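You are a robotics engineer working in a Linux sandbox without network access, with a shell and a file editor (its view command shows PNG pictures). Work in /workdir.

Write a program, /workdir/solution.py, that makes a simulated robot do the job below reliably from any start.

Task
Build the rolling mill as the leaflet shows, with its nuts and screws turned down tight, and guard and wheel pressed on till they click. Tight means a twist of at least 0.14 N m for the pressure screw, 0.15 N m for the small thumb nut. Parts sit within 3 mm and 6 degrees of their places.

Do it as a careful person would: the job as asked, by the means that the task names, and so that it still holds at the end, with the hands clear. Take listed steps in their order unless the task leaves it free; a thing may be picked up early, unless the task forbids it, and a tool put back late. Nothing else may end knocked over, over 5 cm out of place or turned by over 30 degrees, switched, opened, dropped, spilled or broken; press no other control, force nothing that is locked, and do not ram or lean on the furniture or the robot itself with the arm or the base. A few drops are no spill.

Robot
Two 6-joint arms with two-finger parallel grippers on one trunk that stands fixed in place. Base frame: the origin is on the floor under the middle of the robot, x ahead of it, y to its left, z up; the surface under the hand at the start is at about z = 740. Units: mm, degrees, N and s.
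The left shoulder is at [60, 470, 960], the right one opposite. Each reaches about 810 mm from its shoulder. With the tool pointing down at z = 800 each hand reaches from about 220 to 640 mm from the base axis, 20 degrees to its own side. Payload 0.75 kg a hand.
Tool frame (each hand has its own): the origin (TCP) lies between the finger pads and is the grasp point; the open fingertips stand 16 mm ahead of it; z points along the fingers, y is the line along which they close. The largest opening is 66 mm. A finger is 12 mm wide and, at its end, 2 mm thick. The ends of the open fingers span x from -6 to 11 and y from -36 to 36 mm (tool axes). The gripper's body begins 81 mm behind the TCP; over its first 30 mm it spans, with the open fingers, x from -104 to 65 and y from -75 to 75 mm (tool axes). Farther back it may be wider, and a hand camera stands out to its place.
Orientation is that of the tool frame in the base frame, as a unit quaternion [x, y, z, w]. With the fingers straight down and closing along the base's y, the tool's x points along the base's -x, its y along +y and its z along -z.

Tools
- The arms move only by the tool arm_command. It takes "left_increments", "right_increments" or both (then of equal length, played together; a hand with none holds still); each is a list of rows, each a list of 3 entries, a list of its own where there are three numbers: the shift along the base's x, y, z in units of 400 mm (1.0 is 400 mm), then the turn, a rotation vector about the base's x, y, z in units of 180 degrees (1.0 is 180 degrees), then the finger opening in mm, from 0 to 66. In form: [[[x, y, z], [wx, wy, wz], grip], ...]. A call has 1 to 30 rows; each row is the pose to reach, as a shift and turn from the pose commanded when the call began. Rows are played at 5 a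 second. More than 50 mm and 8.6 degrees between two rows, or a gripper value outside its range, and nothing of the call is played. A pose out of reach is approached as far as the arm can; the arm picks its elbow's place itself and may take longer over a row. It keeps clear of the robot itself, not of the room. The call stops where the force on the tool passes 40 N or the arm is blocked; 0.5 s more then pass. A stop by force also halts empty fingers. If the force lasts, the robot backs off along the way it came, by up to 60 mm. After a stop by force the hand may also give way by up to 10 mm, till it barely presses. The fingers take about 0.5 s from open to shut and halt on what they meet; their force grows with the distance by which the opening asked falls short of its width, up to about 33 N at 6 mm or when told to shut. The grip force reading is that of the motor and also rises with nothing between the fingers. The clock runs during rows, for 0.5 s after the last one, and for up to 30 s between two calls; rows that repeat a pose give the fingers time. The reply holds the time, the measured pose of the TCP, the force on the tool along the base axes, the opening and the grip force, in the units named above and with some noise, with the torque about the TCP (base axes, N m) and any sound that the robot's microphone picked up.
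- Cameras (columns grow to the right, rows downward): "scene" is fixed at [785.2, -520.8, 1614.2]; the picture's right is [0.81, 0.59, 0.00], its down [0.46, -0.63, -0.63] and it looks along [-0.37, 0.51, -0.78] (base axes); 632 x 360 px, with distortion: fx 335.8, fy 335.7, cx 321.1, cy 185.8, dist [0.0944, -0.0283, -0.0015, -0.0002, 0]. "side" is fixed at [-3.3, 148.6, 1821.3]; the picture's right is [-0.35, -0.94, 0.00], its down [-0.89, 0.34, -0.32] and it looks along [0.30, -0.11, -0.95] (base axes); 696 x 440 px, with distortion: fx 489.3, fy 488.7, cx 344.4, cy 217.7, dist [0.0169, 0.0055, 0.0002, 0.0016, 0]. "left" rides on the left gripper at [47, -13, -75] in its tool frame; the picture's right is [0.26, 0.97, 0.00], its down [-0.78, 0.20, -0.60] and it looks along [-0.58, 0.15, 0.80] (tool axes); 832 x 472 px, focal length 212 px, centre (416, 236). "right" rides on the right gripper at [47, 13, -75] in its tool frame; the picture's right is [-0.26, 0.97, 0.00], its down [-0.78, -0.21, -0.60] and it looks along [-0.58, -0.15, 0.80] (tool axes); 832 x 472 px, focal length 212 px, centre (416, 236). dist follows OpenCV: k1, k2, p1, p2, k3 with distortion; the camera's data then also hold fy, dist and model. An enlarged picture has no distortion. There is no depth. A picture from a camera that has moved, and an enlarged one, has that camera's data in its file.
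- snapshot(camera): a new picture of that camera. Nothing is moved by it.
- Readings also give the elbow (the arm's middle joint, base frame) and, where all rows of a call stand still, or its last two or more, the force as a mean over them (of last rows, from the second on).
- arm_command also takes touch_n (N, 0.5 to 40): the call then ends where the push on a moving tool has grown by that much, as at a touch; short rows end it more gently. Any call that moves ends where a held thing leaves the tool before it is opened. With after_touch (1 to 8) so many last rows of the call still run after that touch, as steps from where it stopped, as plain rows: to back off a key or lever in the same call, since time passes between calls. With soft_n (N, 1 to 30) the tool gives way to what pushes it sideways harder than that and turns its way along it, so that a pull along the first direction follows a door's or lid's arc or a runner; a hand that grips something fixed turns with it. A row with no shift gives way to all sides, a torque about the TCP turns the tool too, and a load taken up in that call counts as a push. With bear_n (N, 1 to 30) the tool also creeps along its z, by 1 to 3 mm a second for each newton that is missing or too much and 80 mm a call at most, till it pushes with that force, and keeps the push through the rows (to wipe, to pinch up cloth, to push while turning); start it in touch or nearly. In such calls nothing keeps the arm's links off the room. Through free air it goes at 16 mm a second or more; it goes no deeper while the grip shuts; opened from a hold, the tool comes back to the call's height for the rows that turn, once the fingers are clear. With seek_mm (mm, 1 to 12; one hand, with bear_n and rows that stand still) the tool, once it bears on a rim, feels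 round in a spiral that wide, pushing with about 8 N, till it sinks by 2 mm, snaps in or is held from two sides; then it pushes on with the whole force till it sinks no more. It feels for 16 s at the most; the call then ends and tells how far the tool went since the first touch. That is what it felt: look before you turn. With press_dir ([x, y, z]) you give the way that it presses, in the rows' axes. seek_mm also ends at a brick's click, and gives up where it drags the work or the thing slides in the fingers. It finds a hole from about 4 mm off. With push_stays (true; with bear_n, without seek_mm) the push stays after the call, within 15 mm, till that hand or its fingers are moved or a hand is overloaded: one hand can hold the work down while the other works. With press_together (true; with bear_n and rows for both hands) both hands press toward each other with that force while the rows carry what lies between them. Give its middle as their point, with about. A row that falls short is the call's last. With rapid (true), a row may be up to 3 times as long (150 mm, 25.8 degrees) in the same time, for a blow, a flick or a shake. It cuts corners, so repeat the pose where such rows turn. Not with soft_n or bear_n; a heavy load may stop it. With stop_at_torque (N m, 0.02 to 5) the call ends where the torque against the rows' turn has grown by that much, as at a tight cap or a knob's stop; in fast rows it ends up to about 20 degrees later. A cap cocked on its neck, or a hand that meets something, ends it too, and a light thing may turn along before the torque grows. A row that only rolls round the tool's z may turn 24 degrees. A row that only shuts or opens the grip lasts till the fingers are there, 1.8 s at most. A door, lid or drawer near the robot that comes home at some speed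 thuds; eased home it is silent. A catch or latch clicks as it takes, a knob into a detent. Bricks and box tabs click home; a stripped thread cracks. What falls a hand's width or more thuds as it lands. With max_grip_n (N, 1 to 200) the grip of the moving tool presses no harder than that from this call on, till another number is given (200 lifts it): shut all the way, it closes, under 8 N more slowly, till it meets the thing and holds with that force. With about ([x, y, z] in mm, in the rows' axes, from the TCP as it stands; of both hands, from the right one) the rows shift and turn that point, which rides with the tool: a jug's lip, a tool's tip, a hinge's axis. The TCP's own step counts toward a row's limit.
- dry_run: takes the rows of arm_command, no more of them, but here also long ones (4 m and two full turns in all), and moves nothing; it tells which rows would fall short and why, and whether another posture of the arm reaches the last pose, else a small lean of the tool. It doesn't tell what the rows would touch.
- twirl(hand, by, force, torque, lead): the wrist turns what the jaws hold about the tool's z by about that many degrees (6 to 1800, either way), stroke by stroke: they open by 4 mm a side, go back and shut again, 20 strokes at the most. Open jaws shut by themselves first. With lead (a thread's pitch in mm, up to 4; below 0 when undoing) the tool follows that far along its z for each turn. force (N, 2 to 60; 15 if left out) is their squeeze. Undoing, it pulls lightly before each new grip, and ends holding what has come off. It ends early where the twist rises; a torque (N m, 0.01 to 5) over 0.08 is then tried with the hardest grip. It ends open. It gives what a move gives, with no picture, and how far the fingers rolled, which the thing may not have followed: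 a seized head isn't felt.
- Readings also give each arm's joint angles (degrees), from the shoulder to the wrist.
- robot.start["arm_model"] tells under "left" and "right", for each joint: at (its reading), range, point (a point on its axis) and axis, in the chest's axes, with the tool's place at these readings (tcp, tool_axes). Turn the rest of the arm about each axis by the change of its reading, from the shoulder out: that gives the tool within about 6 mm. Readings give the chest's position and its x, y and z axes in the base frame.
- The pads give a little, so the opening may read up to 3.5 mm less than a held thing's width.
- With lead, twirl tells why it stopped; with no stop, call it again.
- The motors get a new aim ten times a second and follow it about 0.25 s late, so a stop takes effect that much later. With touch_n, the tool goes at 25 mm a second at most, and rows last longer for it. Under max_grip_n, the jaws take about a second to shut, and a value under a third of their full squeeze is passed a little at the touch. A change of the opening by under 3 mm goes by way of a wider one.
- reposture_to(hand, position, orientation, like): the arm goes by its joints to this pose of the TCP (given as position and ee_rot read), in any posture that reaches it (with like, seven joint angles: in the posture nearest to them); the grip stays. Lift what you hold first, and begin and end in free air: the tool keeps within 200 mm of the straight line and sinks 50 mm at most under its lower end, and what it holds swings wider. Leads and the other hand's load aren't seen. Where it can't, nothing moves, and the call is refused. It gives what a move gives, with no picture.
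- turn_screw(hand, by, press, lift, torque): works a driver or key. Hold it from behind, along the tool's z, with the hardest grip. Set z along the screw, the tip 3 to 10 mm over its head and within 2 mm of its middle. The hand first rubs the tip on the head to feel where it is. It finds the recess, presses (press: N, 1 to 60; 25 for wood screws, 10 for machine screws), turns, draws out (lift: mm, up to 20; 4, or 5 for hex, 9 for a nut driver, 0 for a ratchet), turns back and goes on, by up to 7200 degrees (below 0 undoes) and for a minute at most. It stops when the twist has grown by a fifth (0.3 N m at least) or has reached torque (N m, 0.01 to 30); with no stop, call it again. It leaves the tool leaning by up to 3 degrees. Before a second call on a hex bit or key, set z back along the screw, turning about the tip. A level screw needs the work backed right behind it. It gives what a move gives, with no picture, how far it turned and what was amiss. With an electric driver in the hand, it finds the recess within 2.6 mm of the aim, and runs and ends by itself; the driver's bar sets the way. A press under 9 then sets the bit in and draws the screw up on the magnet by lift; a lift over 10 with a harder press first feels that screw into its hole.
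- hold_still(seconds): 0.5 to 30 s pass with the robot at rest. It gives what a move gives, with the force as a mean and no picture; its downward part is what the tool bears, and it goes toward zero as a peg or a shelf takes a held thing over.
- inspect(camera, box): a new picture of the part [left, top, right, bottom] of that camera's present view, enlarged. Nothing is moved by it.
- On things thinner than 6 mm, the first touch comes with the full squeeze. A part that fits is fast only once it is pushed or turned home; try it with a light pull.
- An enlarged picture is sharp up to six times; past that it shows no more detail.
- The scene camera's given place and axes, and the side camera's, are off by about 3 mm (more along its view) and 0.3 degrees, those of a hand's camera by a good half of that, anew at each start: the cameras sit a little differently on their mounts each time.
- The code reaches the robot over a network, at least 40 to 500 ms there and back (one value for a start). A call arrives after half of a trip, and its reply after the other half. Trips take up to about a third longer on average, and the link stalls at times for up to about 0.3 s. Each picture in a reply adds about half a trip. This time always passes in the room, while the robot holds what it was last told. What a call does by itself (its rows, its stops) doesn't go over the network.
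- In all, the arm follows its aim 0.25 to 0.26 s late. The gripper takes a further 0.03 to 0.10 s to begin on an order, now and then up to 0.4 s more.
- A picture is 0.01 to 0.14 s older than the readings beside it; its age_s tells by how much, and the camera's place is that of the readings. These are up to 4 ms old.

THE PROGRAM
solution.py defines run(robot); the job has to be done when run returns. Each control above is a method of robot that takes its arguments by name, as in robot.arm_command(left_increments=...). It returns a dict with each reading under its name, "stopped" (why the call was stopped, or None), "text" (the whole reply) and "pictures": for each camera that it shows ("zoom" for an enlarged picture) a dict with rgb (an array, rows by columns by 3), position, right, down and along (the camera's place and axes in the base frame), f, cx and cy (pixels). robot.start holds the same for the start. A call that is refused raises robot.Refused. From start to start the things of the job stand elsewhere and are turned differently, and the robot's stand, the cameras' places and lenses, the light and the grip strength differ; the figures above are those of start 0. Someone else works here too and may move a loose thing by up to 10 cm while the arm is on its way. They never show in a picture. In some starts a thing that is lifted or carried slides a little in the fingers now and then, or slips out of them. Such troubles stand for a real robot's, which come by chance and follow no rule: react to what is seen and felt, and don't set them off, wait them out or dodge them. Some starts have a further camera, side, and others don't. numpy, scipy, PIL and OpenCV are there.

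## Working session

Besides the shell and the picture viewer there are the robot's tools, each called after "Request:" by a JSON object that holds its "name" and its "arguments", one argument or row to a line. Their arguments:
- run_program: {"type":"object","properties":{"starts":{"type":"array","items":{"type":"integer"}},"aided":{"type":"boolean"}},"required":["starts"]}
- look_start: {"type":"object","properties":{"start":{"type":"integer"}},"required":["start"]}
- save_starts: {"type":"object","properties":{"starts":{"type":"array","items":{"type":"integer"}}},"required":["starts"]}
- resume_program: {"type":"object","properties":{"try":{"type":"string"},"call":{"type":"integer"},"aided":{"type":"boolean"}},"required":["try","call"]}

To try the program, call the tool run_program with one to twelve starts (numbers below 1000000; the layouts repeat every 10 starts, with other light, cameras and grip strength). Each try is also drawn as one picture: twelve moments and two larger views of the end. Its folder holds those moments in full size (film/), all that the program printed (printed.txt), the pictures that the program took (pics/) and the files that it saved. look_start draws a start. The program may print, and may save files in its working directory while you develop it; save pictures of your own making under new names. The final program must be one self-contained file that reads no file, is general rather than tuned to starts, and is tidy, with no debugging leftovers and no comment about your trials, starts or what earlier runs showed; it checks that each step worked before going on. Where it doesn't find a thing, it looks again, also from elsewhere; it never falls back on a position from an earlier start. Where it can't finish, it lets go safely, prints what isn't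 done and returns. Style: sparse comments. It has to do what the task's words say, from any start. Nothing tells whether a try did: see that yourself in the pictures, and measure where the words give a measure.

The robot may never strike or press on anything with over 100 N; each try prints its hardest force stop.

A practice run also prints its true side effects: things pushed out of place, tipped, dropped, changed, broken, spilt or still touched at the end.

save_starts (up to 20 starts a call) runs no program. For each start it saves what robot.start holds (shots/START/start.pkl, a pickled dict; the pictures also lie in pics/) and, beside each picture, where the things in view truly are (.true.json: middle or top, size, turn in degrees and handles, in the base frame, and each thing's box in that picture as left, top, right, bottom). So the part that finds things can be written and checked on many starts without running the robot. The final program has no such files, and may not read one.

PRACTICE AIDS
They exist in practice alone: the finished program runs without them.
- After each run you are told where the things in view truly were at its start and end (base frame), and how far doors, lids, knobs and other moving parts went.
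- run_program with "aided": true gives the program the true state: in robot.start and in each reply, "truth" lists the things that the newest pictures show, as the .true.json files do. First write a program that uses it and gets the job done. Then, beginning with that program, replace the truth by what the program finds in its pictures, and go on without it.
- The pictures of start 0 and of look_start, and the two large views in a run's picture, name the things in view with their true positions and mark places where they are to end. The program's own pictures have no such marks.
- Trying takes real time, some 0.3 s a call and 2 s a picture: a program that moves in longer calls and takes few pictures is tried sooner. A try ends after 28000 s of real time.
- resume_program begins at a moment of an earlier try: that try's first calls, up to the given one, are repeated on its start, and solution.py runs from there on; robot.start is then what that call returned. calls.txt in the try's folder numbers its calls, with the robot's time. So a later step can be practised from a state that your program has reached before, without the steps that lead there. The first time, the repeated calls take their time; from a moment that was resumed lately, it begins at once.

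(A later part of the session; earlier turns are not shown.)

```bash
cd /workdir && G='creep\|righted' W=170 tools/P 39 47 600 840; echo ------; G='creep\|righted' W=170 tools/P 39 48 630 1025
```

```text
 [o098] [o099] [o100]gauge feed table [0.83 0.83 0.61 0.56 0.56 0.43 0.37] 1.00 [0.66 -0.52 0.45 -0.34 -0.27 0.76] ray 19.57
DONE 8 feed table 944.50
route feed table 1.91 left seat 944.50
 examine feed table 0.81 [0.86 0.91 0. 1.] [-0.07 0.71 0.35 1.82 -2.7 2.55]
 [o101]pick left feed table [329.15 -141.34 783.04] cost 0.15 1.02 0.73 tilt 39.86 open 55.80 43.80 askew 0 lead inf
 gap 43.70 [-5.9 20.9 1.9]
 held feed table 0.81 0.91 [-0.41 -0.09 0.48 1.41 0.46 0.19] 43.70
 [o102] frame 0.75 0.27 [0.17 0.26 0.5 -1.16 -0.85 0.71]
 [o103] [o104] engage feed table (0, 0) in 9.87 of 9 [-0.39 -0.3] [1.9 -4.8 3.2]
 engage feed table (0, 0) in 9.87 of 9 [-0.39 -0.3] [1.9 -4.8 3.2]
 held feed table 0.82 0.86 [0.06 -0.03 -0.02 -0.02 -0.03 -0.03] 43.70
 [o105] in feed table early 0.00 short -0.73 [-0.21 -0.14 0.35 -0.38 0.26 -0.73] [2.5 -4.8 3.2] False
 frame 0.78 0.29 [0.19 0.31 0.52 -1.22 -0.7 0.53]
 [o106] [o107] [o108]gauge feed table [0.85 0.85 0.6 0.39 0.43 0.23 0.23] 0.86 [-0.07 -0.08 0.39 -0.46 -0.09 0.3] ray 29.28
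DONE 9 feed table 998.60
route guard 13.74 right [282. 6. 740.] 333.30
 examine guard 0.91 [0.91 0.99 0. 1.] [0.05 -1.76 0.18 0.79 0.62 -1.91]
 [o109] spot grey [662.21 -48.65 750.] None
pick right guard [642.28 -139.7 791.57] cost 0.12 2.95 0.36 tilt 31.80 open 32.40 20.40 askew 0 lead 135.03
 gap 19.70 [-19. -13.7 3.3]
 held guard 0.89 0.49 [-0.72 -0.75 -0.29 0.82 0.28 0.6] 19.70
 [o110]set down guard [0.1 -0.25 0.21 -0.49 0.42 0.89] [2.6 1.2 7.]
 examine guard 0.92 [0.93 0.99 0. 1.] [-0.22 0.47 0.09 -0.53 0.23 -0.29]
 [o111]route guard 1.95 left seat 1008.00
 examine guard 0.95 [0.95 1. 0. 1.] [-0.08 -0.12 0.12 -0.4 -2.67 0.02]
 [o112] spot grey [235.35 24.98 750.] None
 spot dark [235.35 24.98 750.] None
pick left guard [280.68 3.96 791.06] cost 0.28 1.40 0.27 tilt 30.22 open 61.00 49.00 askew 0 lead 226.51
 gap 48.50 [-9.1 12.9 3.1]
 held guard 0.95 0.73 [0.16 0.42 -0.09 1.67 0.08 -0.17] 48.50
 [o113] frame 0.75 0.21 [0.08 0.1 0.35 -1.53 -0. 0.35]
 [o114] [o115] engage guard (0, 0) in 8.21 of 9 [-0.41 -0.4] [-1.5 0.9 4.3]
 engage guard (0, 0) in 8.21 of 9 [-0.41 -0.4] [-1.5 0.9 4.3]
 held guard 0.95 0.74 [-0.03 -0.2 -0.02 0.45 -0.07 -0.46] 48.50
 [o116]SOUND 1134.40 heard: snap
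 press [-0.34 -0.04 0.26 0.86 -0.1 3.16] [-5.6 7.6 8.5] 48.50
 in guard early 0.00 short -1.00 [-0.29 0.15 0.04 0.35 -0.15 -1.] [3.3 -4.7 -8.9] True
SOUND 1137.20 heard: pop
UNSEAT guard
TROUBLE the guard is not in its place
route guard 1.90 left seat 1144.20
 examine guard 0.77 0 [-0.27 -0.09 0.84 -2.2 0.14 -0.22]
 [o117]pick left guard [398.35 189.81 806.28] cost 0.55 0.89 0.48 tilt 40.28 open 61.00 49.00 askew 0 lead 92.54
SOUND 1165.10 heard: snap
 gap 48.50 [-8.9 3.5 4.2]
SOUND 1169.10 heard: pop
 held guard 0.92 0.80 [0.33 -0.28 0.21 -0.16 0.23 -0.07] 48.50
 [o118] frame 0.72 0.18 [-0.35 -0.07 0.56 -1.6 -0.49 -0.52]
 [o119] [o120] engage guard (0, 0) in 8.54 of 9 [-0.81 0.03] [0. 0.8 6.5]
 engage guard (0, 0) in 8.54 of 9 [-0.81 0.03] [0. 0.8 6.5]
 held guard 0.95 0.80 [0.03 0.31 0.04 0.05 -0.09 -0.03] 48.50
 [o121] press [-0.34 -0.02 0.52 0.5 -0.08 4.63] [-11.6 10.8 13.4] 48.50
 press [-0.23 -0.11 0.47 0.69 -0.27 6.33] [-13.9 12.7 17.7] 48.50
 press [-0.46 -0.29 0.27 0.82 -0.6 7.8] [-12.6 12.8 19.5] 48.50
 press [-0.54 -0.39 0.23 0.94 -1.43 8.87] [-14.2 11.8 20.2] 48.50
 press [-0.77 -0.25 0.43 0.97 -2.02 9.22] [-13.7 12.6 20.4] 48.50
 press [-0.77 -0.3 0.28 0.98 -2.61 10.61] [-14.3 12.9 21.5] 48.50
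 press [-1.03 -0.49 0.27 1.23 -3.83 10.13] [-9.2 8.8 20.7] 48.50
 press [-1.11 -0.66 0.08 1.24 -4.09 11.61] [-10.9 9.2 20.9] 48.50
SOUND 1219.80 heard: pop
 in guard early 0.00 short -6.45 [-0.86 -0.69 0.18 2.02 -5.21 -6.42] [8.6 -2.4 -4.6] False
TROUBLE the guard does not go home
 held guard 0.92 0.78 [-0. -1.6 -0.5 1.26 0.02 -8.] 48.50
 [o122]set down guard [-0.04 0.68 0.02 -1.16 -0.4 0.82] [-10.9 4.8 5.9]
 examine guard 0.93 [0.94 0.99 0. 1.] [-0.12 -0.57 0.15 -0.79 0.55 -0.86]
 [o123]route guard 2.77 left seat 1253.10
 examine guard 0.81 [0.82 0.98 0. 1.] [0.18 -0.01 -0.35 -0.54 -0.1 -0.02]
 [o124]pick left guard [387.47 306.04 799.17] cost 0.00 2.12 0.65 tilt 0.10 open 61.00 49.00 askew 0 lead 198.08
 gap 48.20 [-2.1 1.2 5.7]
 held guard 0.81 0.91 [0.06 -0.12 -0.13 -0.17 0.11 -0.57] 48.20
 [o125] frame 0.76 0.27 [-0.16 0.36 0.35 -2.21 -0.41 -0.57]
 [o126] [o127] engage guard (0, 0) in 8.68 of 9 [-0.38 1.27] [3.6 -3.1 6.8]
 engage guard (0, 0) in 8.68 of 9 [-0.38 1.27] [3.6 -3.1 6.8]
 held guard 0.87 0.28 [0.09 0.56 0.14 0.55 0.05 -0.01] 48.20
 [o128]SOUND 1320.90 heard: snap
 in guard early 0.00 short 0.35 [-0.24 -0.49 0.64 1.35 -0.97 0.34] [5.6 -5.2 -7.1] True
DONE 10 guard 1328.00
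route yoke 2.51 right seat 1063.80
 examine yoke 0.84 [0.87 0.94 0. 1.] [0.19 2.04 -0.2 1.94 -0.24 -4.07]
------
gauge feed table [0.77 0.77 0.77 0.54 0.58 0.51 0.37] 0.94 [-0.34 0.17 0.16 0.07 0.03 -0.18] ray 10.82
DONE 8 feed table 995.40
route feed table 2.83 right seat 995.40
 examine feed table 0.81 [0.82 0.99 0. 1.] [0.1 0.63 -0.21 -0.65 -0.21 0.3]
 [o099] spot grey [292.54 -393.03 750.] None
pick right feed table [437.99 -497.01 772.7] cost 0.92 1.52 0.38 tilt 30.31 open 55.80 43.80 askew 0 lead inf
 gap 43.70 [-2.2 0.5 5.7]
 held feed table 0.81 0.94 [-0.15 -0.49 -0.11 -0.46 1.13 0.2] 43.70
 [o100] frame 0.76 0.36 [0.28 0.58 0.04 0.2 0.33 1.26]
 [o101] [o102] engage feed table (0, 0) in 2.36 of 9 [0.53 -1.34] [-3.4 -3.8 9.6]
 engage feed table (0, 0) in 11.48 of 9 [1.6 -0.25] [-0.5 -2.5 0.9]
 held feed table 0.87 0.89 [0.08 0.69 0.02 0.62 -0.04 -0.23] 43.70
 [o103] in feed table early 0.00 short 0.24 [-0.12 0.02 0.2 1.7 0.26 0.22] [-1.4 -2.4 2.1] False
 frame 0.80 0.38 [0.2 0.62 0.01 0.21 0.17 0.97]
 [o104] [o105] [o106]gauge feed table [0.89 0.79 0.6 0.51 0.43 0.37 0.35] 1.00 [0.52 -0.27 0.11 -0.07 0.06 -0.41] ray 29.11
DONE 9 feed table 1052.60
route guard 13.34 right [474. -54. 740.] 1052.60
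 examine guard 0.82 [0.82 1. 0. 1.] [0.07 -0.03 -0.3 3.8 0.4 -5.38]
 [o107]pick right guard [680.37 -336.73 789.81] cost 0.00 1.40 0.16 tilt 29.90 open 61.00 49.00 askew 0 lead 231.24
 gap 48.10 [-6.5 -1.6 3.1]
 held guard 0.82 0.90 [0.08 -0.28 0.12 0.33 1.1 -0.36] 48.10
 [o108]set down guard [0.02 -0.18 0.25 -0.57 -0.16 -0.24] [2. 0.9 8.]
 examine guard 0.87 [0.88 0.98 0. 1.] [0.07 0.17 0.04 0.33 0.86 -0.2]
 [o109]route guard 3.56 left seat 956.40
 examine guard 0.96 [0.96 0.99 0. 1.] [-0.6 -0.03 -0.09 -1.63 -0.4 -0.28]
 [o110]pick left guard [472.17 -53.71 789.78] cost 0.66 2.42 0.50 tilt 40.52 open 61.00 49.00 askew 0 lead 214.97
 gap 48.60 [3.7 -0.6 3.2]
 held guard 0.96 0.83 [0.15 0.49 -0.05 0.93 -0.14 0.06] 48.60
 [o111] frame 0.85 0.11 [-0.72 -0.11 0.21 0.03 0.09 0.05]
 [o112] [o113] engage guard (0, 0) in 10.05 of 9 [0.28 -0.16] [0. 0. 6.2]
 engage guard (0, 0) in 10.05 of 9 [0.28 -0.16] [0. 0. 6.2]
 held guard 0.98 0.84 [0.07 -0.03 0.02 0.18 -0.04 -0.32] 48.60
 [o114]SOUND 1162.70 heard: snap
SOUND 1163.90 heard: pop
 in guard early 0.00 short -0.46 [-0.05 0.6 -0.03 -0.94 0.25 -0.47] [-1.3 -1.7 -3.1] False
TROUBLE the guard does not go home
 held guard 0.96 0.84 [-0.12 0.48 0.03 0.43 0.09 0.04] 48.60
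 [o115]set down guard [-0.41 0.01 0.07 -0.69 -0.51 -0.94] [0.7 -1.5 4.7]
 examine guard 0.95 [0.96 0.99 0. 1.] [0.32 -0.02 -0.05 0.91 -0.24 0.34]
 [o116]route guard 2.24 left seat 1191.10
 examine guard 0.92 [0.92 1. 0. 1.] [-0.11 0.06 -0.07 -0.25 0.26 -0.88]
 [o117] spot grey [277.24 235.33 750.] None
 spot dark [277.24 235.33 750.] None
pick left guard [365.95 137.14 789.02] cost 0.02 2.18 0.04 tilt 9.95 open 61.00 49.00 askew 0 lead 189.51
 gap 48.60 [-1.1 -0.8 8.6]
 held guard 0.93 0.77 [0.08 0.14 -0.15 0.51 -0.06 -1.04] 48.60
 [o118] frame 0.69 0.26 [-0.11 0.29 -0.15 -0.27 0.45 -0.76]
 [o119] [o120] engage guard (0, 0) in 9.81 of 9 [-1.01 -0.09] [2.9 -3.8 6.3]
 engage guard (0, 0) in 9.81 of 9 [-1.01 -0.09] [2.9 -3.8 6.3]
 held guard 0.92 0.64 [-0.04 -0.52 -0.04 -0.07 -0.04 -0.28] 48.60
 [o121] press [-0.19 0. -0.24 -0.01 -0.27 3.48] [-1.2 3.3 11.2] 48.60
 press [-0.31 -0.23 -0.23 0.08 -0.32 5.29] [-8.6 9.7 9.8] 48.60
 press [-0.31 -0.23 -0.23 0.09 -0.31 7.29] [-2.9 5.8 16.3] 48.60
 press [-0.31 -0.23 -0.23 0.1 -0.31 9.29] [-5.9 7.5 16.9] 48.60
 press [-0.31 -0.23 -0.23 0.1 -0.41 11.19] [-5. 7.7 20.4] 48.60
 press [-0.48 -0.19 -0.17 0.25 -0.51 12.85] [1.5 1.4 22.5] 48.60
 press [-0.58 -0.26 -0.17 0.23 -0.63 14.65] [-0.3 4.3 24.7] 48.60
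 press [-0.58 -0.25 -0.17 0.23 -0.53 16.25] [-2.1 4.8 24.7] 48.60
SOUND 1258.90 heard: pop
 in guard early 0.00 short -0.07 [-0.57 0.33 -0.19 -0.42 -0.59 -0.07] [-0.6 -0.3 -5.2] False
TROUBLE the guard does not go home
 held guard 0.94 0.76 [0.04 1.14 -0.08 0.72 -0.04 -1.29] 48.60
 [o122]set down guard [-0.31 -0.05 0.33 -0.19 0.12 -0.6] [2.1 -1.9 5.1]
 examine guard 0.94 [0.94 1. 0. 1.] [0.13 0.1 -0.22 -0.39 -0.11 -0.56]
 [o123]route guard 3.73 left seat 1283.30
 examine guard 0.95 [0.95 1. 0. 1.] [0.11 0.08 0.13 0.56 0.17 0.42]
 [o124]pick left guard [366.02 137.97 789.77] cost 2.32 0.68 0.73 tilt 49.92 open 61.00 49.00 askew 0 lead 194.73
 gap 48.60 [-2.9 3.4 6.8]
 held guard 0.93 0.82 [0.22 -0.15 -0.13 -1.37 -0.06 -0.78] 48.60
 [o125] frame 0.67 0.12 [-0.23 0.08 -0.22 0.07 -1.44 0.24]
 [o126] [o127] engage guard (0, 0) in 2.68 of 9 [0.32 -1.44] [-15.1 13.8 14.7]
 engage guard (0, 0) in 3.19 of 9 [0.5 -2.6] [-11.3 9.5 9.2]
 held guard 0.90 0.84 [-1.05 -2.55 -0.98 0.05 0.06 -0.27] 48.60
 [o128] frame 0.72 0.16 [-0.77 0.02 -0.07 0.25 -0.7 -1.03]
 [o129] [o130] engage guard (0, 0) in 2.89 of 9 [1.14 -1.17] [-13.7 10.7 13.8]
 engage guard (0, 0) in 9.38 of 9 [0.65 -0.6] [-8.4 5.1 4.5]
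 held guard 0.93 0.86 [-0.83 -2.09 -0.78 0.14 0.02 -0.22] 48.60
 [o131] press [-0.04 -0.04 -0.29 0.03 -0.98 4.21] [-13.3 14.8 11.3] 48.60
 press [-0.17 -0.13 -0.33 -0. -0.98 6.13] [-14.5 17.1 14.1] 48.60
 press [-0.33 0.01 -0.48 -0.04 -0.92 8.01] [-17.9 22.1 18.4] 48.60
 press [-0.52 -0. -0.56 0.01 -1.1 9.82] [-16.3 20.8 20.2] 48.60
 press [-0.81 -0.07 -0.6 0.02 -1.53 10.86] [-19.9 23.1 22.] 48.60
 press [-0.92 0.05 -0.57 -0.34 -2.52 11.6] [-20.4 23.5 22.6] 48.60
 press [-1.05 -0.04 -0.62 -0.39 -2.93 12.82] [-15. 19.4 21.4] 48.60
 press [-1.12 -0.02 -0.8 -0.62 -3.56 13.92] [-14.1 19.1 22.1] 48.60
 in guard early 0.00 short -3.67 [-0.46 -0.13 -0.6 -0.84 -3.89 -3.62] [8.7 -3.6 -6.9] False
SOUND 1387.40 heard: pop
TROUBLE the guard does not go home
 held guard 0.90 0.82 [0.52 1.39 0.43 1.2 -0.25 -4.79] 48.40
 [o132]set down guard [-0.05 0.13 -0.08 -0.76 0.73 -0.01] [-5.7 5.2 3.8]
 examine guard 0.93 [0.93 1. 0. 1.] [-0.47 0.2 -0.01 -0.79 -0.17 -1.2]
 [o133]route guard 2.72 left seat 1411.20
 examine guard 0.78 [0.8 0.98 0.01 1.] [0.36 -0.29 -0.29 1.8 -0.7 -0.09]
 [o134] spot dark [276.76 166.21 750.] None
pick left guard [330.25 137.87 789.22] cost 0.01 2.12 0.59 tilt 0.16 open 61.00 49.00 askew 0 lead 182.66
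 gap 48.10 [-1.3 0. 5.9]
 held guard 0.79 0.92 [0.01 0.02 -0.32 -0.22 -0.02 -0.6] 48.10
 [o135] frame 0.76 0.28 [-0.29 0.61 -0.15 -0.18 0.29 -2.42]
 [o136] [o137] engage guard (0, 0) in 7.99 of 9 [-0.07 0.66] [3.1 -3.3 7.7]
 engage guard (0, 0) in 7.99 of 9 [-0.07 0.66] [3.1 -3.3 7.7]
 held guard 0.87 0.30 [0.24 -0.35 0.14 -0.18 -0.08 0.07] 48.10
 [o138] press [-0.48 -0.15 -0.32 -0.31 0.25 5.13] [0.6 2.4 14.7] 48.10
 press [-0.41 -0.25 -0.24 -0.27 0.24 6.96] [0.1 2.4 17.1] 48.10
 press [-0.32 -0.18 -0.23 -0.24 0.16 8.87] [0.6 2.2 20.3] 48.10
 press [-0.6 -0.39 -0.09 -0.17 0.13 10.74] [1.9 -0.5 23.] 48.10
 press [-0.6 -0.39 -0.09 -0.25 0.14 12.64] [-3.1 5.8 21.8] 48.10
 press [-0.72 -0.62 -0.11 0.05 -0.49 13.85] [-1.4 2.7 23.9] 48.40
 press [-0.81 -0.69 -0.13 -0.35 -0.9 14.94] [-2. 3.7 23.1] 48.40
 press [-0.82 -0.69 -0.13 -0.34 -0.99 16.64] [-2.8 7.5 24.2] 48.40
 in guard early 0.00 short -0.98 [-0.38 -1.1 -0.12 0.9 -1.37 -0.99] [-2.2 1.2 -7.9] False
SOUND 1487.30 heard: pop
TROUBLE the guard does not go home
 held guard 0.84 0.90 [-0.93 -0.05 0.08 -1.14 0.41 -2.55] 48.10
 [o139]set down guard [-0.58 -0.28 0.09 0.61 0.53 -1.31] [1.4 -0.2 8.]
 examine guard 0.90 [0.91 0.99 0. 1.] [0.31 0.32 -0.25 -0.22 -0.01 0.16]
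 [o140]route guard 5.71 left seat 1510.00
 examine guard 0.90 [0.91 0.99 0. 1.] [0.01 -0.03 0.03 0.09 -0.09 0.04]
 [o141] spot grey [277.86 128.96 750.] None
 spot dark [277.85 129.01 750.] None
pick left guard [366.68 138.01 789.36] cost 0.00 2.12 3.59 tilt 0.26 open 61.00 49.00 askew 0 lead 256.24
 gap 48.10 [-2.2 4.5 5.7]
 held guard 0.78 0.91 [-0.03 -0.04 -0.3 -0.77 0.03 -0.02] 48.10
 [o142] frame 0.75 0.28 [-0.3 0.64 -0.14 -0.3 0.46 -2.54]
 [o143] [o144]SOUND 1567.20 heard: snap
 engage guard (0, 0) in 8.80 of 9 [0.28 0.11] [5. -5.7 8.6]
 engage guard (0, 0) in 8.80 of 9 [0.28 0.11] [5. -5.7 8.6]
 held guard 0.87 0.28 [0.13 0.04 0.11 0.14 -0.04 0.04] 48.10
 [o145] in guard early 0.00 short 1.61 [0.42 -0.61 -0.29 0.47 0.88 1.6] [1.7 -4. -7.5] True
DONE 10 guard 1575.70
route yoke 0.79 right seat 1103.70
 examine yoke 0.85 [0.88 0.94 0. 1.] [-1.29 -0.35 0.1 1.35 -1.73 -5.75]
 [o146]
```

```bash
cd /workdir && for d in runs/0[23]*; do [ -f $d/log.txt ] && awk -v d=$d '/^pick .* guard/ {p=$0; s=""} /^SOUND/ && p {s=s" "$2":"$4} /^ *press/ && p {s=s" p"} /in guard early/ {s=s" |IN " $0 "|"; } /^(DONE 10|TROUBLE|UNSEAT guard)/ && p {split(p,a,"tilt"); print d, "tilt" substr(a[2],1,22), s, $1; p=""}' $d/log.txt; done | sed 's/  */ /g; s/in guard early 0.00//' | cut -c1-260; grep -n -i "snap\|pop" runs/039_start48/calls.txt | head; sed -n 1,5p runs/039_start48/calls.txt
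```

```text
runs/028_start25 tilt 40.02 open 61.00 49.0 351.10:snap TROUBLE
runs/036_start30 tilt 40.15 open 61.00 49.0 1408.30:snap p |IN  short -1.13 [ 0.36 -0.08 0.01 0.5 -0.16 -1.13] [ 6.5 7.6 -11.9] True| 1411.10:pop DONE
runs/036_start31 tilt 30.30 open 61.00 49.0 TROUBLE
runs/036_start31 tilt 30.34 open 61.00 49.0 TROUBLE
runs/036_start31 tilt 30.25 open 61.00 49.0 TROUBLE
runs/036_start31 tilt 30.31 open 61.00 49.0 TROUBLE
runs/036_start31 tilt 30.24 open 61.00 49.0 TROUBLE
runs/036_start39 tilt 28.52 open 61.00 49.0 TROUBLE
runs/036_start39 tilt 40.00 open 32.40 20.4 TROUBLE
runs/036_start39 tilt 39.84 open 32.40 20.4 TROUBLE
runs/036_start39 tilt 39.94 open 32.40 20.4 TROUBLE
runs/036_start39 tilt 39.96 open 32.40 20.4 TROUBLE
runs/036_start39 tilt 39.91 open 32.40 20.4 TROUBLE
runs/038_start42 tilt 31.09 open 32.40 20.4 1257.00:snap p |IN  short -0.66 [-0.12 -0.37 0.13 1.46 0.13 -0.66] [ 5.5 -6.4 1.5] True| DONE
runs/038_start44 tilt 30.10 open 61.00 49.0 1727.70:snap p |IN  short -0.40 [-0.09 -0.18 -0.12 1.28 -0.21 -0.4 ] [-3.1 3.6 -1.7] True| DONE
runs/038_start45 tilt 40.05 open 61.00 49.0 1179.70:snap |IN  short 3.47 [-0.43 0.22 -0.25 0.77 -1.99 3.42] [ 7.4 6.3 -8.3] True| DONE
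runs/039_start43 tilt 49.91 open 61.00 49.0 1077.20:snap |IN  short -0.97 [-0.19 0.15 -0.26 0.83 -1.73 -0.93] [-2.5 0. -2.8] True| 1079.20:pop UNSEAT
runs/039_start43 tilt 39.16 open 61.00 49.0 1104.10:snap 1107.70:pop 1133.80:snap |IN  short 1.68 [ 0.15 -0.09 -0.2 2.38 -1.31 1.68] [ 1.5 1. -1.7] True| DONE
runs/039_start47 tilt 30.22 open 61.00 49.0 1134.40:snap p |IN  short -1.00 [-0.29 0.15 0.04 0.35 -0.15 -1. ] [ 3.3 -4.7 -8.9] True| 1137.20:pop UNSEAT
runs/039_start47 tilt 40.28 open 61.00 49.0 1165.10:snap 1169.10:pop p p p p p p p p 1219.80:pop |IN  short -6.45 [-0.86 -0.69 0.18 2.02 -5.21 -6.42] [ 8.6 -2.4 -4.6] False| TROUBLE
runs/039_start47 tilt 0.10 open 61.00 49.00 1320.90:snap |IN  short 0.35 [-0.24 -0.49 0.64 1.35 -0.97 0.34] [ 5.6 -5.2 -7.1] True| DONE
runs/039_start48 tilt 40.52 open 61.00 49.0 1162.70:snap 1163.90:pop |IN  short -0.46 [-0.05 0.6 -0.03 -0.94 0.25 -0.47] [-1.3 -1.7 -3.1] False| TROUBLE
runs/039_start48 tilt 9.95 open 61.00 49.00 p p p p p p p p 1258.90:pop |IN  short -0.07 [-0.57 0.33 -0.19 -0.42 -0.59 -0.07] [-0.6 -0.3 -5.2] False| TROUBLE
runs/039_start48 tilt 49.92 open 61.00 49.0 p p p p p p p p |IN  short -3.67 [-0.46 -0.13 -0.6 -0.84 -3.89 -3.62] [ 8.7 -3.6 -6.9] False| 1387.40:pop TROUBLE
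runs/039_start48 tilt 0.16 open 61.00 49.00 p p p p p p p p |IN  short -0.98 [-0.38 -1.1 -0.12 0.9 -1.37 -0.99] [-2.2 1.2 -7.9] False| 1487.30:pop TROUBLE
runs/039_start48 tilt 0.26 open 61.00 49.00 1567.20:snap |IN  short 1.61 [ 0.42 -0.61 -0.29 0.47 0.88 1.6 ] [ 1.7 -4. -7.5] True| DONE
runs/039_start52 tilt 50.10 open 61.00 49.0 TROUBLE
runs/039_start52 tilt 50.10 open 61.00 49.0 1662.20:snap |IN  short -0.13 [-0.07 0.22 0.29 0.56 -0.79 -0.13] [-0.9 3.4 -0.6] True| DONE
4:4 12.7 s snapshot
20:20 56.8 s snapshot
34:34 91.1 s snapshot
46:46 104.9 s snapshot
53:53 113.2 s snapshot
57:57 119.3 s snapshot
63:63 131.4 s snapshot
75:75 144.4 s snapshot
84:84 156.4 s snapshot
94:94 168.6 s snapshot
1 4.1 s arm_command
2 8.2 s arm_command
3 12.4 s arm_command
4 12.7 s snapshot
5 15.2 s arm_command
```

```bash
cd /workdir; for r in "38 42" "38 44" "38 45" "39 43" "39 48" "39 52"; do set -- $r; n=$(grep -n "^route wheel" runs/0$1_start$2/log.txt | head -1 | cut -d: -f1); echo "== $r $n"; G='righted\|spot\|examine' W=150 tools/P $1 $2 $n $((n+75)) | awk '/creep/ {c++; last=$0; next} {if (c) print c "x" last; c=0; print}' | head -32; done
```

```text
== 38 42 
== 38 44 1390
route wheel 2.93 right seat 2795.20
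 [o229]pick right wheel [569.93 -402.09 796.74] cost 0.00 2.79 0.14 tilt 15.81 open 24.20 12.20 askew 0 lead 90.34
5x creep [-0.04 0.33 0.09 0.09 -0.68 -0.93] [-14.3 -1. 1.9]
 gap 11.50 [-8.7 -1. 1.6]
 held wheel 0.81 0.67 [-0.91 0.08 0.83 0.78 1.09 0.24] 11.50
 [o230] frame 0.72 0.21 [-0.27 0.04 0.11 0.51 -1.31 0.06]
3x creep [-0.41 0.18 -0.05 -0.71 -2.06 -0.29] [-10. -6. 1.]
 engage wheel 0 0 in 8.81 of 9 [0.11 -0.26] [-22.2 -11.9 0.1]
 engage wheel 0 0 in 8.81 of 9 [0.11 -0.26] [-22.2 -11.9 0.1]
 press [-0.28 0.24 0.24 1.05 -3.88 -0.24] [-24.1 -15.3 1.6] 11.50
 press [-0.27 0.08 0.24 0.8 -4.14 -0.43] [-23.4 -15.9 1.2] 11.50
 in wheel early 0.00 short -1.41 [-0.31 0.08 0.49 1.19 1.33 -0.58] [15. 8.9 -1.9] False
press wheel 1 3 [inf -2.02] [-0.13 0.72 -0.68]
 frame 0.66 0.05 [-0.23 -0.16 0.21 1.09 -1.18 0.21]
4x creep [-0.14 -0.17 -0.02 -0.11 0.91 -0.53] [-9.2 -3.9 4.2]
SOUND 2862.40 heard: snap
 press [-0.27 -0.26 -0.05 0.52 -0.26 -0.74] [-11.3 -8.5 7.2] 16.40
 pressed [-0.27 -0.26 -0.05 0.65 1.74 -0.75] [-11.3 -8.5 7.2] True
DONE 19 wheel 2864.50
SAVED end clock 2869.60 call 1579
== 38 45 1312
route wheel 10.07 right seat 3376.00
 [o191]pick right wheel [515.35 -355.85 794.96] cost 1.18 3.64 5.25 tilt 25.04 open 24.20 12.20 askew 0 lead 30.29
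3x creep [0.17 -0.15 -0.18 0.13 0.21 0.8] [-10.4 -2.9 2.5]
 gap 11.70 [-3.4 -0.2 3.1]
 held wheel 0.56 0.50 [0.92 0.92 -0.3 -1.22 0.61 -0.57] 11.70
 [o192] frame 0.67 0.26 [0.05 0.2 -0.12 0.87 2.02 1.49]
6x creep [-0.02 0.22 0.03 0.46 0.2 0.32] [-1.7 -6.4 -7.4]
 engage wheel 0 0 in 6.79 of 9 [-1.93 3.67] [2.7 27.9 -5.9]
 engage wheel 0 0 in 6.79 of 9 [-1.93 3.67] [2.7 27.9 -5.9]
 press [0.69 0. 0.47 0.22 2.75 5.98] [3. 22.3 -6.5] 0.00
STOP right 3422.00 stopped in row 1 (right hand): the held thing left the tool; the commanded pose is now the measured one [-0.1 -3.5 -0.3]
 in wheel early 0.00 short 0.44 [0.88 -0.09 0.3 1.53 0.58 8.96] [-1.1 -4.8 -6.2] False
press wheel 0 5 [-1.69 inf] [-0.11 -0.72 -0.68]
 frame 0.75 0.07 [0.33 -0.25 -0.2 0.03 1.28 0.56]
4x creep [0.13 -0.36 -0.28 -0.18 0.99 -0.26] [-7.9 7.7 5.5]
 press [0.33 -0.15 0.03 2.41 6.14 0.08] [-10.7 23.4 14.6] 16.70
 press [0.43 -0.15 0.2 2.69 8.05 0.29] [-12.2 29.5 18.3] 16.70
STOP left 3455.80 stopped in row 2 (left hand): the force on the tool passed its limit at 40 N (the readings are from after the stop); the commanded p
 pressed [0.58 -0.23 -0.05 3.73 4.15 0.08] [2.1 2.6 4.5] False
 frame 0.72 0.14 [0.11 -0.17 -0.06 0.29 1.17 0.52]
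 [o197] [o198] [o199]gauge wheel [0.14 0.16 0.17 0.2 0.22] 0.99 [-0.12 -0.52 0.82 16.03 0.06 -0.02] ray 36.72
 settle [-0.37 0.48 -1.2 2.63 -3.8 8.9] [-0.6 -0.47 -0.54 3.72 -3.78 6.87] 3470.70
 frame 0.75 0.09 [-0.71 -0.51 0.1 0.52 0.95 -1.39]
 [o200] [o201] [o202]gauge wheel [0.2 0.2 0.21 0.19 0.17] 1.00 [0.27 0.45 -0.37 8.53 -0.28 0.18] ray 21.61
 frame 0.60 0.25 [-0.27 0.07 -0.12 0.38 1.55 -0.47]
 [o203] [o204] [o205]gauge wheel [0.21 0.19 0.19 0.18 0.18] 1.00 [-0.02 0.25 0.15 -0.99 -0.04 0.03] ray 20.50
 frame 0.80 0.31 [-0.18 -0.12 -0.18 -0.21 1.17 0.88]
 [o206] [o207] [o208]gauge wheel [0.15 0.13 0.14 0.15 0.17] 1.00 [0.02 -0.2 -0.43 15.88 -0.16 0.18] ray 51.25
UNSEAT wheel
TROUBLE the wheel is not in its place
route wheel 3.00 left seat 3492.40
 [o209]lost wheel [314.93 116.72 800.52]
== 39 43 1355
route wheel 4.98 right seat 2231.60
 [o237]pick right wheel [616.73 -357.16 796.82] cost 1.34 2.96 0.65 tilt 19.88 open 24.20 12.20 askew 0 lead 84.04
4x creep [0.31 -0.12 -0.13 -0.51 0.83 -0.06] [-15.3 -2.5 2.6]
 gap 11.80 [-16.6 -2.6 0.1]
 held wheel 0.78 0.49 [0.42 20.33 0.26 7.05 -0. 4.84] 11.80
 [o238] held wheel 0.76 0.51 [-0.39 0.64 0.07 -0.05 0.29 -0.16] 11.80
 [o239] frame 0.72 0.24 [-0.92 -1.32 -0.53 -2.06 2.34 -0.78]
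5x creep [-0.31 -0.57 0.08 0.77 -0.34 0.06] [2.2 14.5 -10.1]
 engage wheel (0, 0) in 7.75 of 9 [0.07 3.58] [3.2 23.2 -10.4]
 engage wheel (0, 0) in 7.75 of 9 [0.07 3.58] [3.2 23.2 -10.4]
 held wheel 0.53 0.56 [-2.32 8.8 0.39 3.55 1.47 1.15] 11.80
 [o242] held wheel 0.72 0.55 [1.9 9.69 -1.03 9.97 -1.05 0.46] 11.80
 [o243] held wheel 0.73 0.66 [0.23 1.37 -0.09 2.08 -0.15 0.18] 11.80
 [o244] frame 0.74 0.23 [-0.76 -1.23 -0.59 -1.97 2.05 -0.74]
4x creep [-0.21 -0.57 -0.18 0.13 -0.77 -0.21] [3.2 19.1 -10.7]
 engage wheel (0, 0) in 8.25 of 9 [-0.97 4.49] [2.3 22. -10.1]
 engage wheel (0, 0) in 8.25 of 9 [-0.97 4.49] [2.3 22. -10.1]
 held wheel 0.43 0.65 [0.31 0.15 0.87 -1.45 -1.01 2.25] 12.10
 [o247] press [0.23 -0.75 0.73 -0.71 2.25 4.92] [3.2 20.8 -10.1] 12.40
 press [0.14 -0.75 0.68 -0.88 2.63 4.97] [1.5 20.7 -9.9] 12.40
 in wheel early 0.00 short -2.89 [0.29 -0.73 0.64 0.6 -2.73 5.64] [0.4 2.4 -2.7] False
SOUND 2290.30 heard: thud
press wheel 0 5 [-1.56 inf] [-0.04 -0.73 -0.68]
 frame 0.71 0.09 [-0.3 -1.43 -0.65 -1.73 2.07 -0.93]
4x creep [0.16 -0.27 -0.12 0.74 0.55 -0.76] [-8.1 6.1 6.2]
 press [0.21 0.05 -0.08 -0.23 0.33 0.1] [-9. 7.9 4.9] 17.10
 press [0.29 -0.01 -0.06 -0.05 -0.53 0.39] [-7.8 7.4 5.4] 17.10
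 press [0.29 -0.01 -0.06 0.86 0.14 -0.53] [-8.4 7.3 4.9] 17.10
 press [0.2 -0.01 -0.23 0.06 0.19 -0.55] [-7.8 7.3 5.6] 17.10
 press [0.17 0.03 -0.15 -0.14 0.25 -0.56] [-8. 7.8 5.2] 17.10
 press [0.17 0.04 -0.15 -0.35 0.2 -0.78] [-8.5 7.8 5.2] 17.10
 press [0.16 0.04 -0.16 -0.45 0.46 -0.79] [-8.2 8.4 5.1] 17.10
== 39 48 2262
route wheel 2.83 right seat 3985.20
 [o234]pick right wheel [567.13 -299.82 795.64] cost 0.00 2.60 0.23 tilt 8.90 open 24.20 12.20 askew 0 lead 99.97
5x creep [-0.17 -0.29 0.12 0.16 -0.2 0.36] [3.8 1.6 4.6]
 gap 11.70 [4.6 2.6 7.3]
 held wheel 0.84 0.63 [0.27 -0.59 -0.03 0.04 0.83 -0.14] 11.70
 [o235] frame 0.72 0.17 [-0.7 0.19 0.21 1.15 0.6 0.37]
4x creep [-0.19 0.01 0.06 -0.01 -1.66 0.23] [-17.3 -13.8 1.2]
 engage wheel (0, 0) in 9.51 of 9 [-0.02 -0.29] [-17.8 -14.1 1.2]
 engage wheel (0, 0) in 9.51 of 9 [-0.02 -0.29] [-17.8 -14.1 1.2]
 held wheel 0.84 0.61 [0.16 -0.64 -0.1 -0.25 -0.09 0.06] 11.70
 [o238]SOUND 4156.50 heard: snap
 press [-0.14 0.2 0.36 0.56 -3.1 0.32] [-17.9 -18.6 1.5] 11.70
 in wheel early 0.00 short -0.82 [-0.15 0.1 0.36 1.37 0.56 0.33] [-2.4 -2. -2.1] True
DONE 19 wheel 4162.80
SAVED end clock 4167.40 call 2426
== 39 52 1676
route wheel 4.09 right seat 2650.30
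 [o215]pick right wheel [565.71 -307.65 794.54] cost 0.00 2.96 1.13 tilt 2.94 open 24.20 12.20 askew 0 lead 59.00
4x creep [-0.18 -0.08 -0.11 0.27 -0.45 -0.25] [1.8 -0.8 5.]
 gap 11.70 [3.6 0.6 5.9]
 held wheel 0.78 0.46 [0.42 1.46 0.24 1.44 0.14 0.76] 11.70
 [o216] frame 0.74 0.15 [-0.04 0.06 -1.04 -1.23 -1.5 0.52]
4x creep [0.02 -0.13 -0.48 -0.09 -0.28 -0.2] [-2.8 -6. 2.6]
 engage wheel (0, 0) in 5.42 of 9 [1.07 0.96] [-6.3 -19.6 6.1]
 engage wheel (0, 0) in 11.43 of 9 [0.5 0.64] [-2.2 -6.4 1.7]
 held wheel 0.78 0.45 [1.11 1.2 0.23 0.34 -0.85 0.17] 11.70
 [o219] press [-0.19 -0.14 -0.4 0.65 -2.51 -1.09] [-2. -14. 3.] 11.70
SOUND 2792.40 heard: snap
 press [-0.28 -0.27 -0.71 0.6 -3.31 -0.75] [-4.2 -17.1 4.3] 11.70
 in wheel early 0.00 short -1.88 [-0.23 -0.27 -0.81 0.43 1.91 -0.52] [0.1 -1.7 -1.] True
DONE 19 wheel 2798.20
SAVED end clock 2802.90 call 1785sed: -e expression #1, char 4: unexpected ','
```

```bash
cd /workdir && cat tools/tr2.py; python3 tools/tr2.py 39:43 2245 2292
```

```text
import sys,pickle,glob,numpy as np
np.set_printoptions(linewidth=200,suppress=True,precision=2)
d=glob.glob(f'/workdir/runs/{int(sys.argv[1].split(":")[0]):03d}_start{sys.argv[1].split(":")[1]}')[0]
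for name,t,n,q,aim,want,slack,F,gap in pickle.load(open(d+'/trace.pkl','rb')):
    if float(sys.argv[2])<=t<=float(sys.argv[3]): print(name[0],t,n,'want',want[:3],'q-want',q-want,'aim-want',(aim-want)[:3],'slack',slack[:3].round(1))
r 2245.2 7 want [12.31 33.18 76.15] q-want [ 0.03  0.54  0.11  0.12  0.02 -0.  ] aim-want [ 0.   -2.56 -0.95] slack [-1. -1. -1.]
r 2248.8 15 want [79.76 54.5  61.99] q-want [ -41.86  -20.47   -4.4    36.65   13.22 -173.14] aim-want [-41.85 -20.77  -5.87] slack [1. 1. 1.]
r 2252.2 14 want [79.76 54.5  61.99] q-want [ -5.01 -12.86 -11.76  13.23  15.21 -40.18] aim-want [ -4.94 -13.26 -12.87] slack [1. 1. 1.]
r 2255.6 14 want [79.76 54.5  61.99] q-want [ 0.17 -0.21  0.86  0.18 -0.65  0.46] aim-want [ 0.13 -0.44  0.09] slack [1. 1. 1.]
r 2259.6 12 want [80.98 54.37 64.6 ] q-want [ 0.07 -0.01  0.47  0.6  -0.21  0.04] aim-want [ 0.13 -0.44 -0.5 ] slack [ 1.   1.  -0.3]
r 2262.3 2 want [81.09 54.11 65.69] q-want [ 0.06  0.35 -0.15  0.1   0.19 -0.17] aim-want [ 0.11 -2.99 -0.08] slack [ 1. -1.  1.]
r 2263.3 2 want [81.19 53.88 66.75] q-want [-0.07  0.15  0.31 -0.38 -0.09  0.22] aim-want [ 0.08 -3.11 -0.02] slack [ 1. -1.  1.]
r 2264.2 2 want [81.29 53.66 67.79] q-want [ 0.04  0.28 -0.02 -0.62  0.25  0.15] aim-want [ 0.11 -3.16 -0.13] slack [ 1. -1.  1.]
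r 2265.2 2 want [81.29 53.66 67.79] q-want [ 0.04  0.22  0.02 -0.62  0.26  0.14] aim-want [ 0.09 -3.26 -0.12] slack [ 1. -1.  1.]
r 2266.2 2 want [81.29 53.66 67.79] q-want [ 0.05  0.22 -0.04 -0.58  0.29  0.08] aim-want [ 0.08 -3.34 -0.13] slack [ 1. -1.  1.]
r 2268.0 6 want [80.82 51.37 72.51] q-want [ 0.07 -0.09 -0.16 -0.63 -0.22 -0.13] aim-want [-0.18 -3.31 -0.13] slack [-1. -1.  1.]
r 2271.6 8 want [81.69 55.85 63.26] q-want [ 0.01 -0.11 -0.32 -0.13  0.34 -0.39] aim-want [ 0.08 -0.79 -1.01] slack [ 1.  1. -1.]
r 2275.8 11 want [81.46 54.96 64.16] q-want [-0.05 -0.07 -0.07  0.54 -0.22 -0.07] aim-want [-0.12 -0.44 -0.74] slack [-1.   1.  -0.9]
r 2278.5 2 want [81.55 54.54 65.64] q-want [-0.17  0.36  0.41  0.4  -0.26 -0.03] aim-want [-0.   -2.98  0.11] slack [-0.1 -1.   1. ]
r 2279.6 2 want [81.65 54.15 67.07] q-want [-0.    0.24  0.   -0.09  0.24 -0.15] aim-want [ 0.16 -3.1  -0.03] slack [ 0.6 -1.   1. ]
r 2280.6 2 want [81.74 53.79 68.46] q-want [ 0.16  0.39 -0.18 -0.46  0.55  0.28] aim-want [ 0.21 -3.18 -0.03] slack [ 1. -1.  1.]
r 2281.6 2 want [81.74 53.79 68.46] q-want [ 0.14  0.31 -0.14 -0.44  0.55  0.23] aim-want [ 0.15 -3.32  0.03] slack [ 1. -1.  1.]
r 2283.3 6 want [81.27 51.53 73.15] q-want [ 0.21 -0.21  0.13 -0.98  0.04  0.22] aim-want [-0.11 -3.29  0.03] slack [-1. -1.  1.]
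r 2286.1 4 want [81.03 50.46 75.38] q-want [ 0.17 -0.37  0.2  -0.94  0.01  0.1 ] aim-want [-0.11 -3.28  0.03] slack [-1. -1.  1.]
r 2287.1 2 want [80.96 50.14 76.05] q-want [ 0.16 -0.4   0.26 -1.01 -0.09  0.21] aim-want [-0.11 -3.28  0.03] slack [-1. -1.  1.]
r 2288.1 2 want [80.88 49.82 76.71] q-want [ 0.2  -0.31  0.02 -0.85  0.05 -0.03] aim-want [-0.11 -3.27  0.03] slack [-1. -1.  1.]
r 2289.0 2 want [81.08 49.52 76.74] q-want [-0.01 -0.04  0.11 -0.08 -0.05  0.26] aim-want [ 0.   -1.69 -0.35] slack [0. 0. 0.]
r 2290.3 1 want [81.08 49.52 76.74] q-want [ 0.08 -0.08  0.17 -0.14 -0.13  0.31] aim-want [ 0.   -1.69 -0.35] slack [0. 0. 0.]
```

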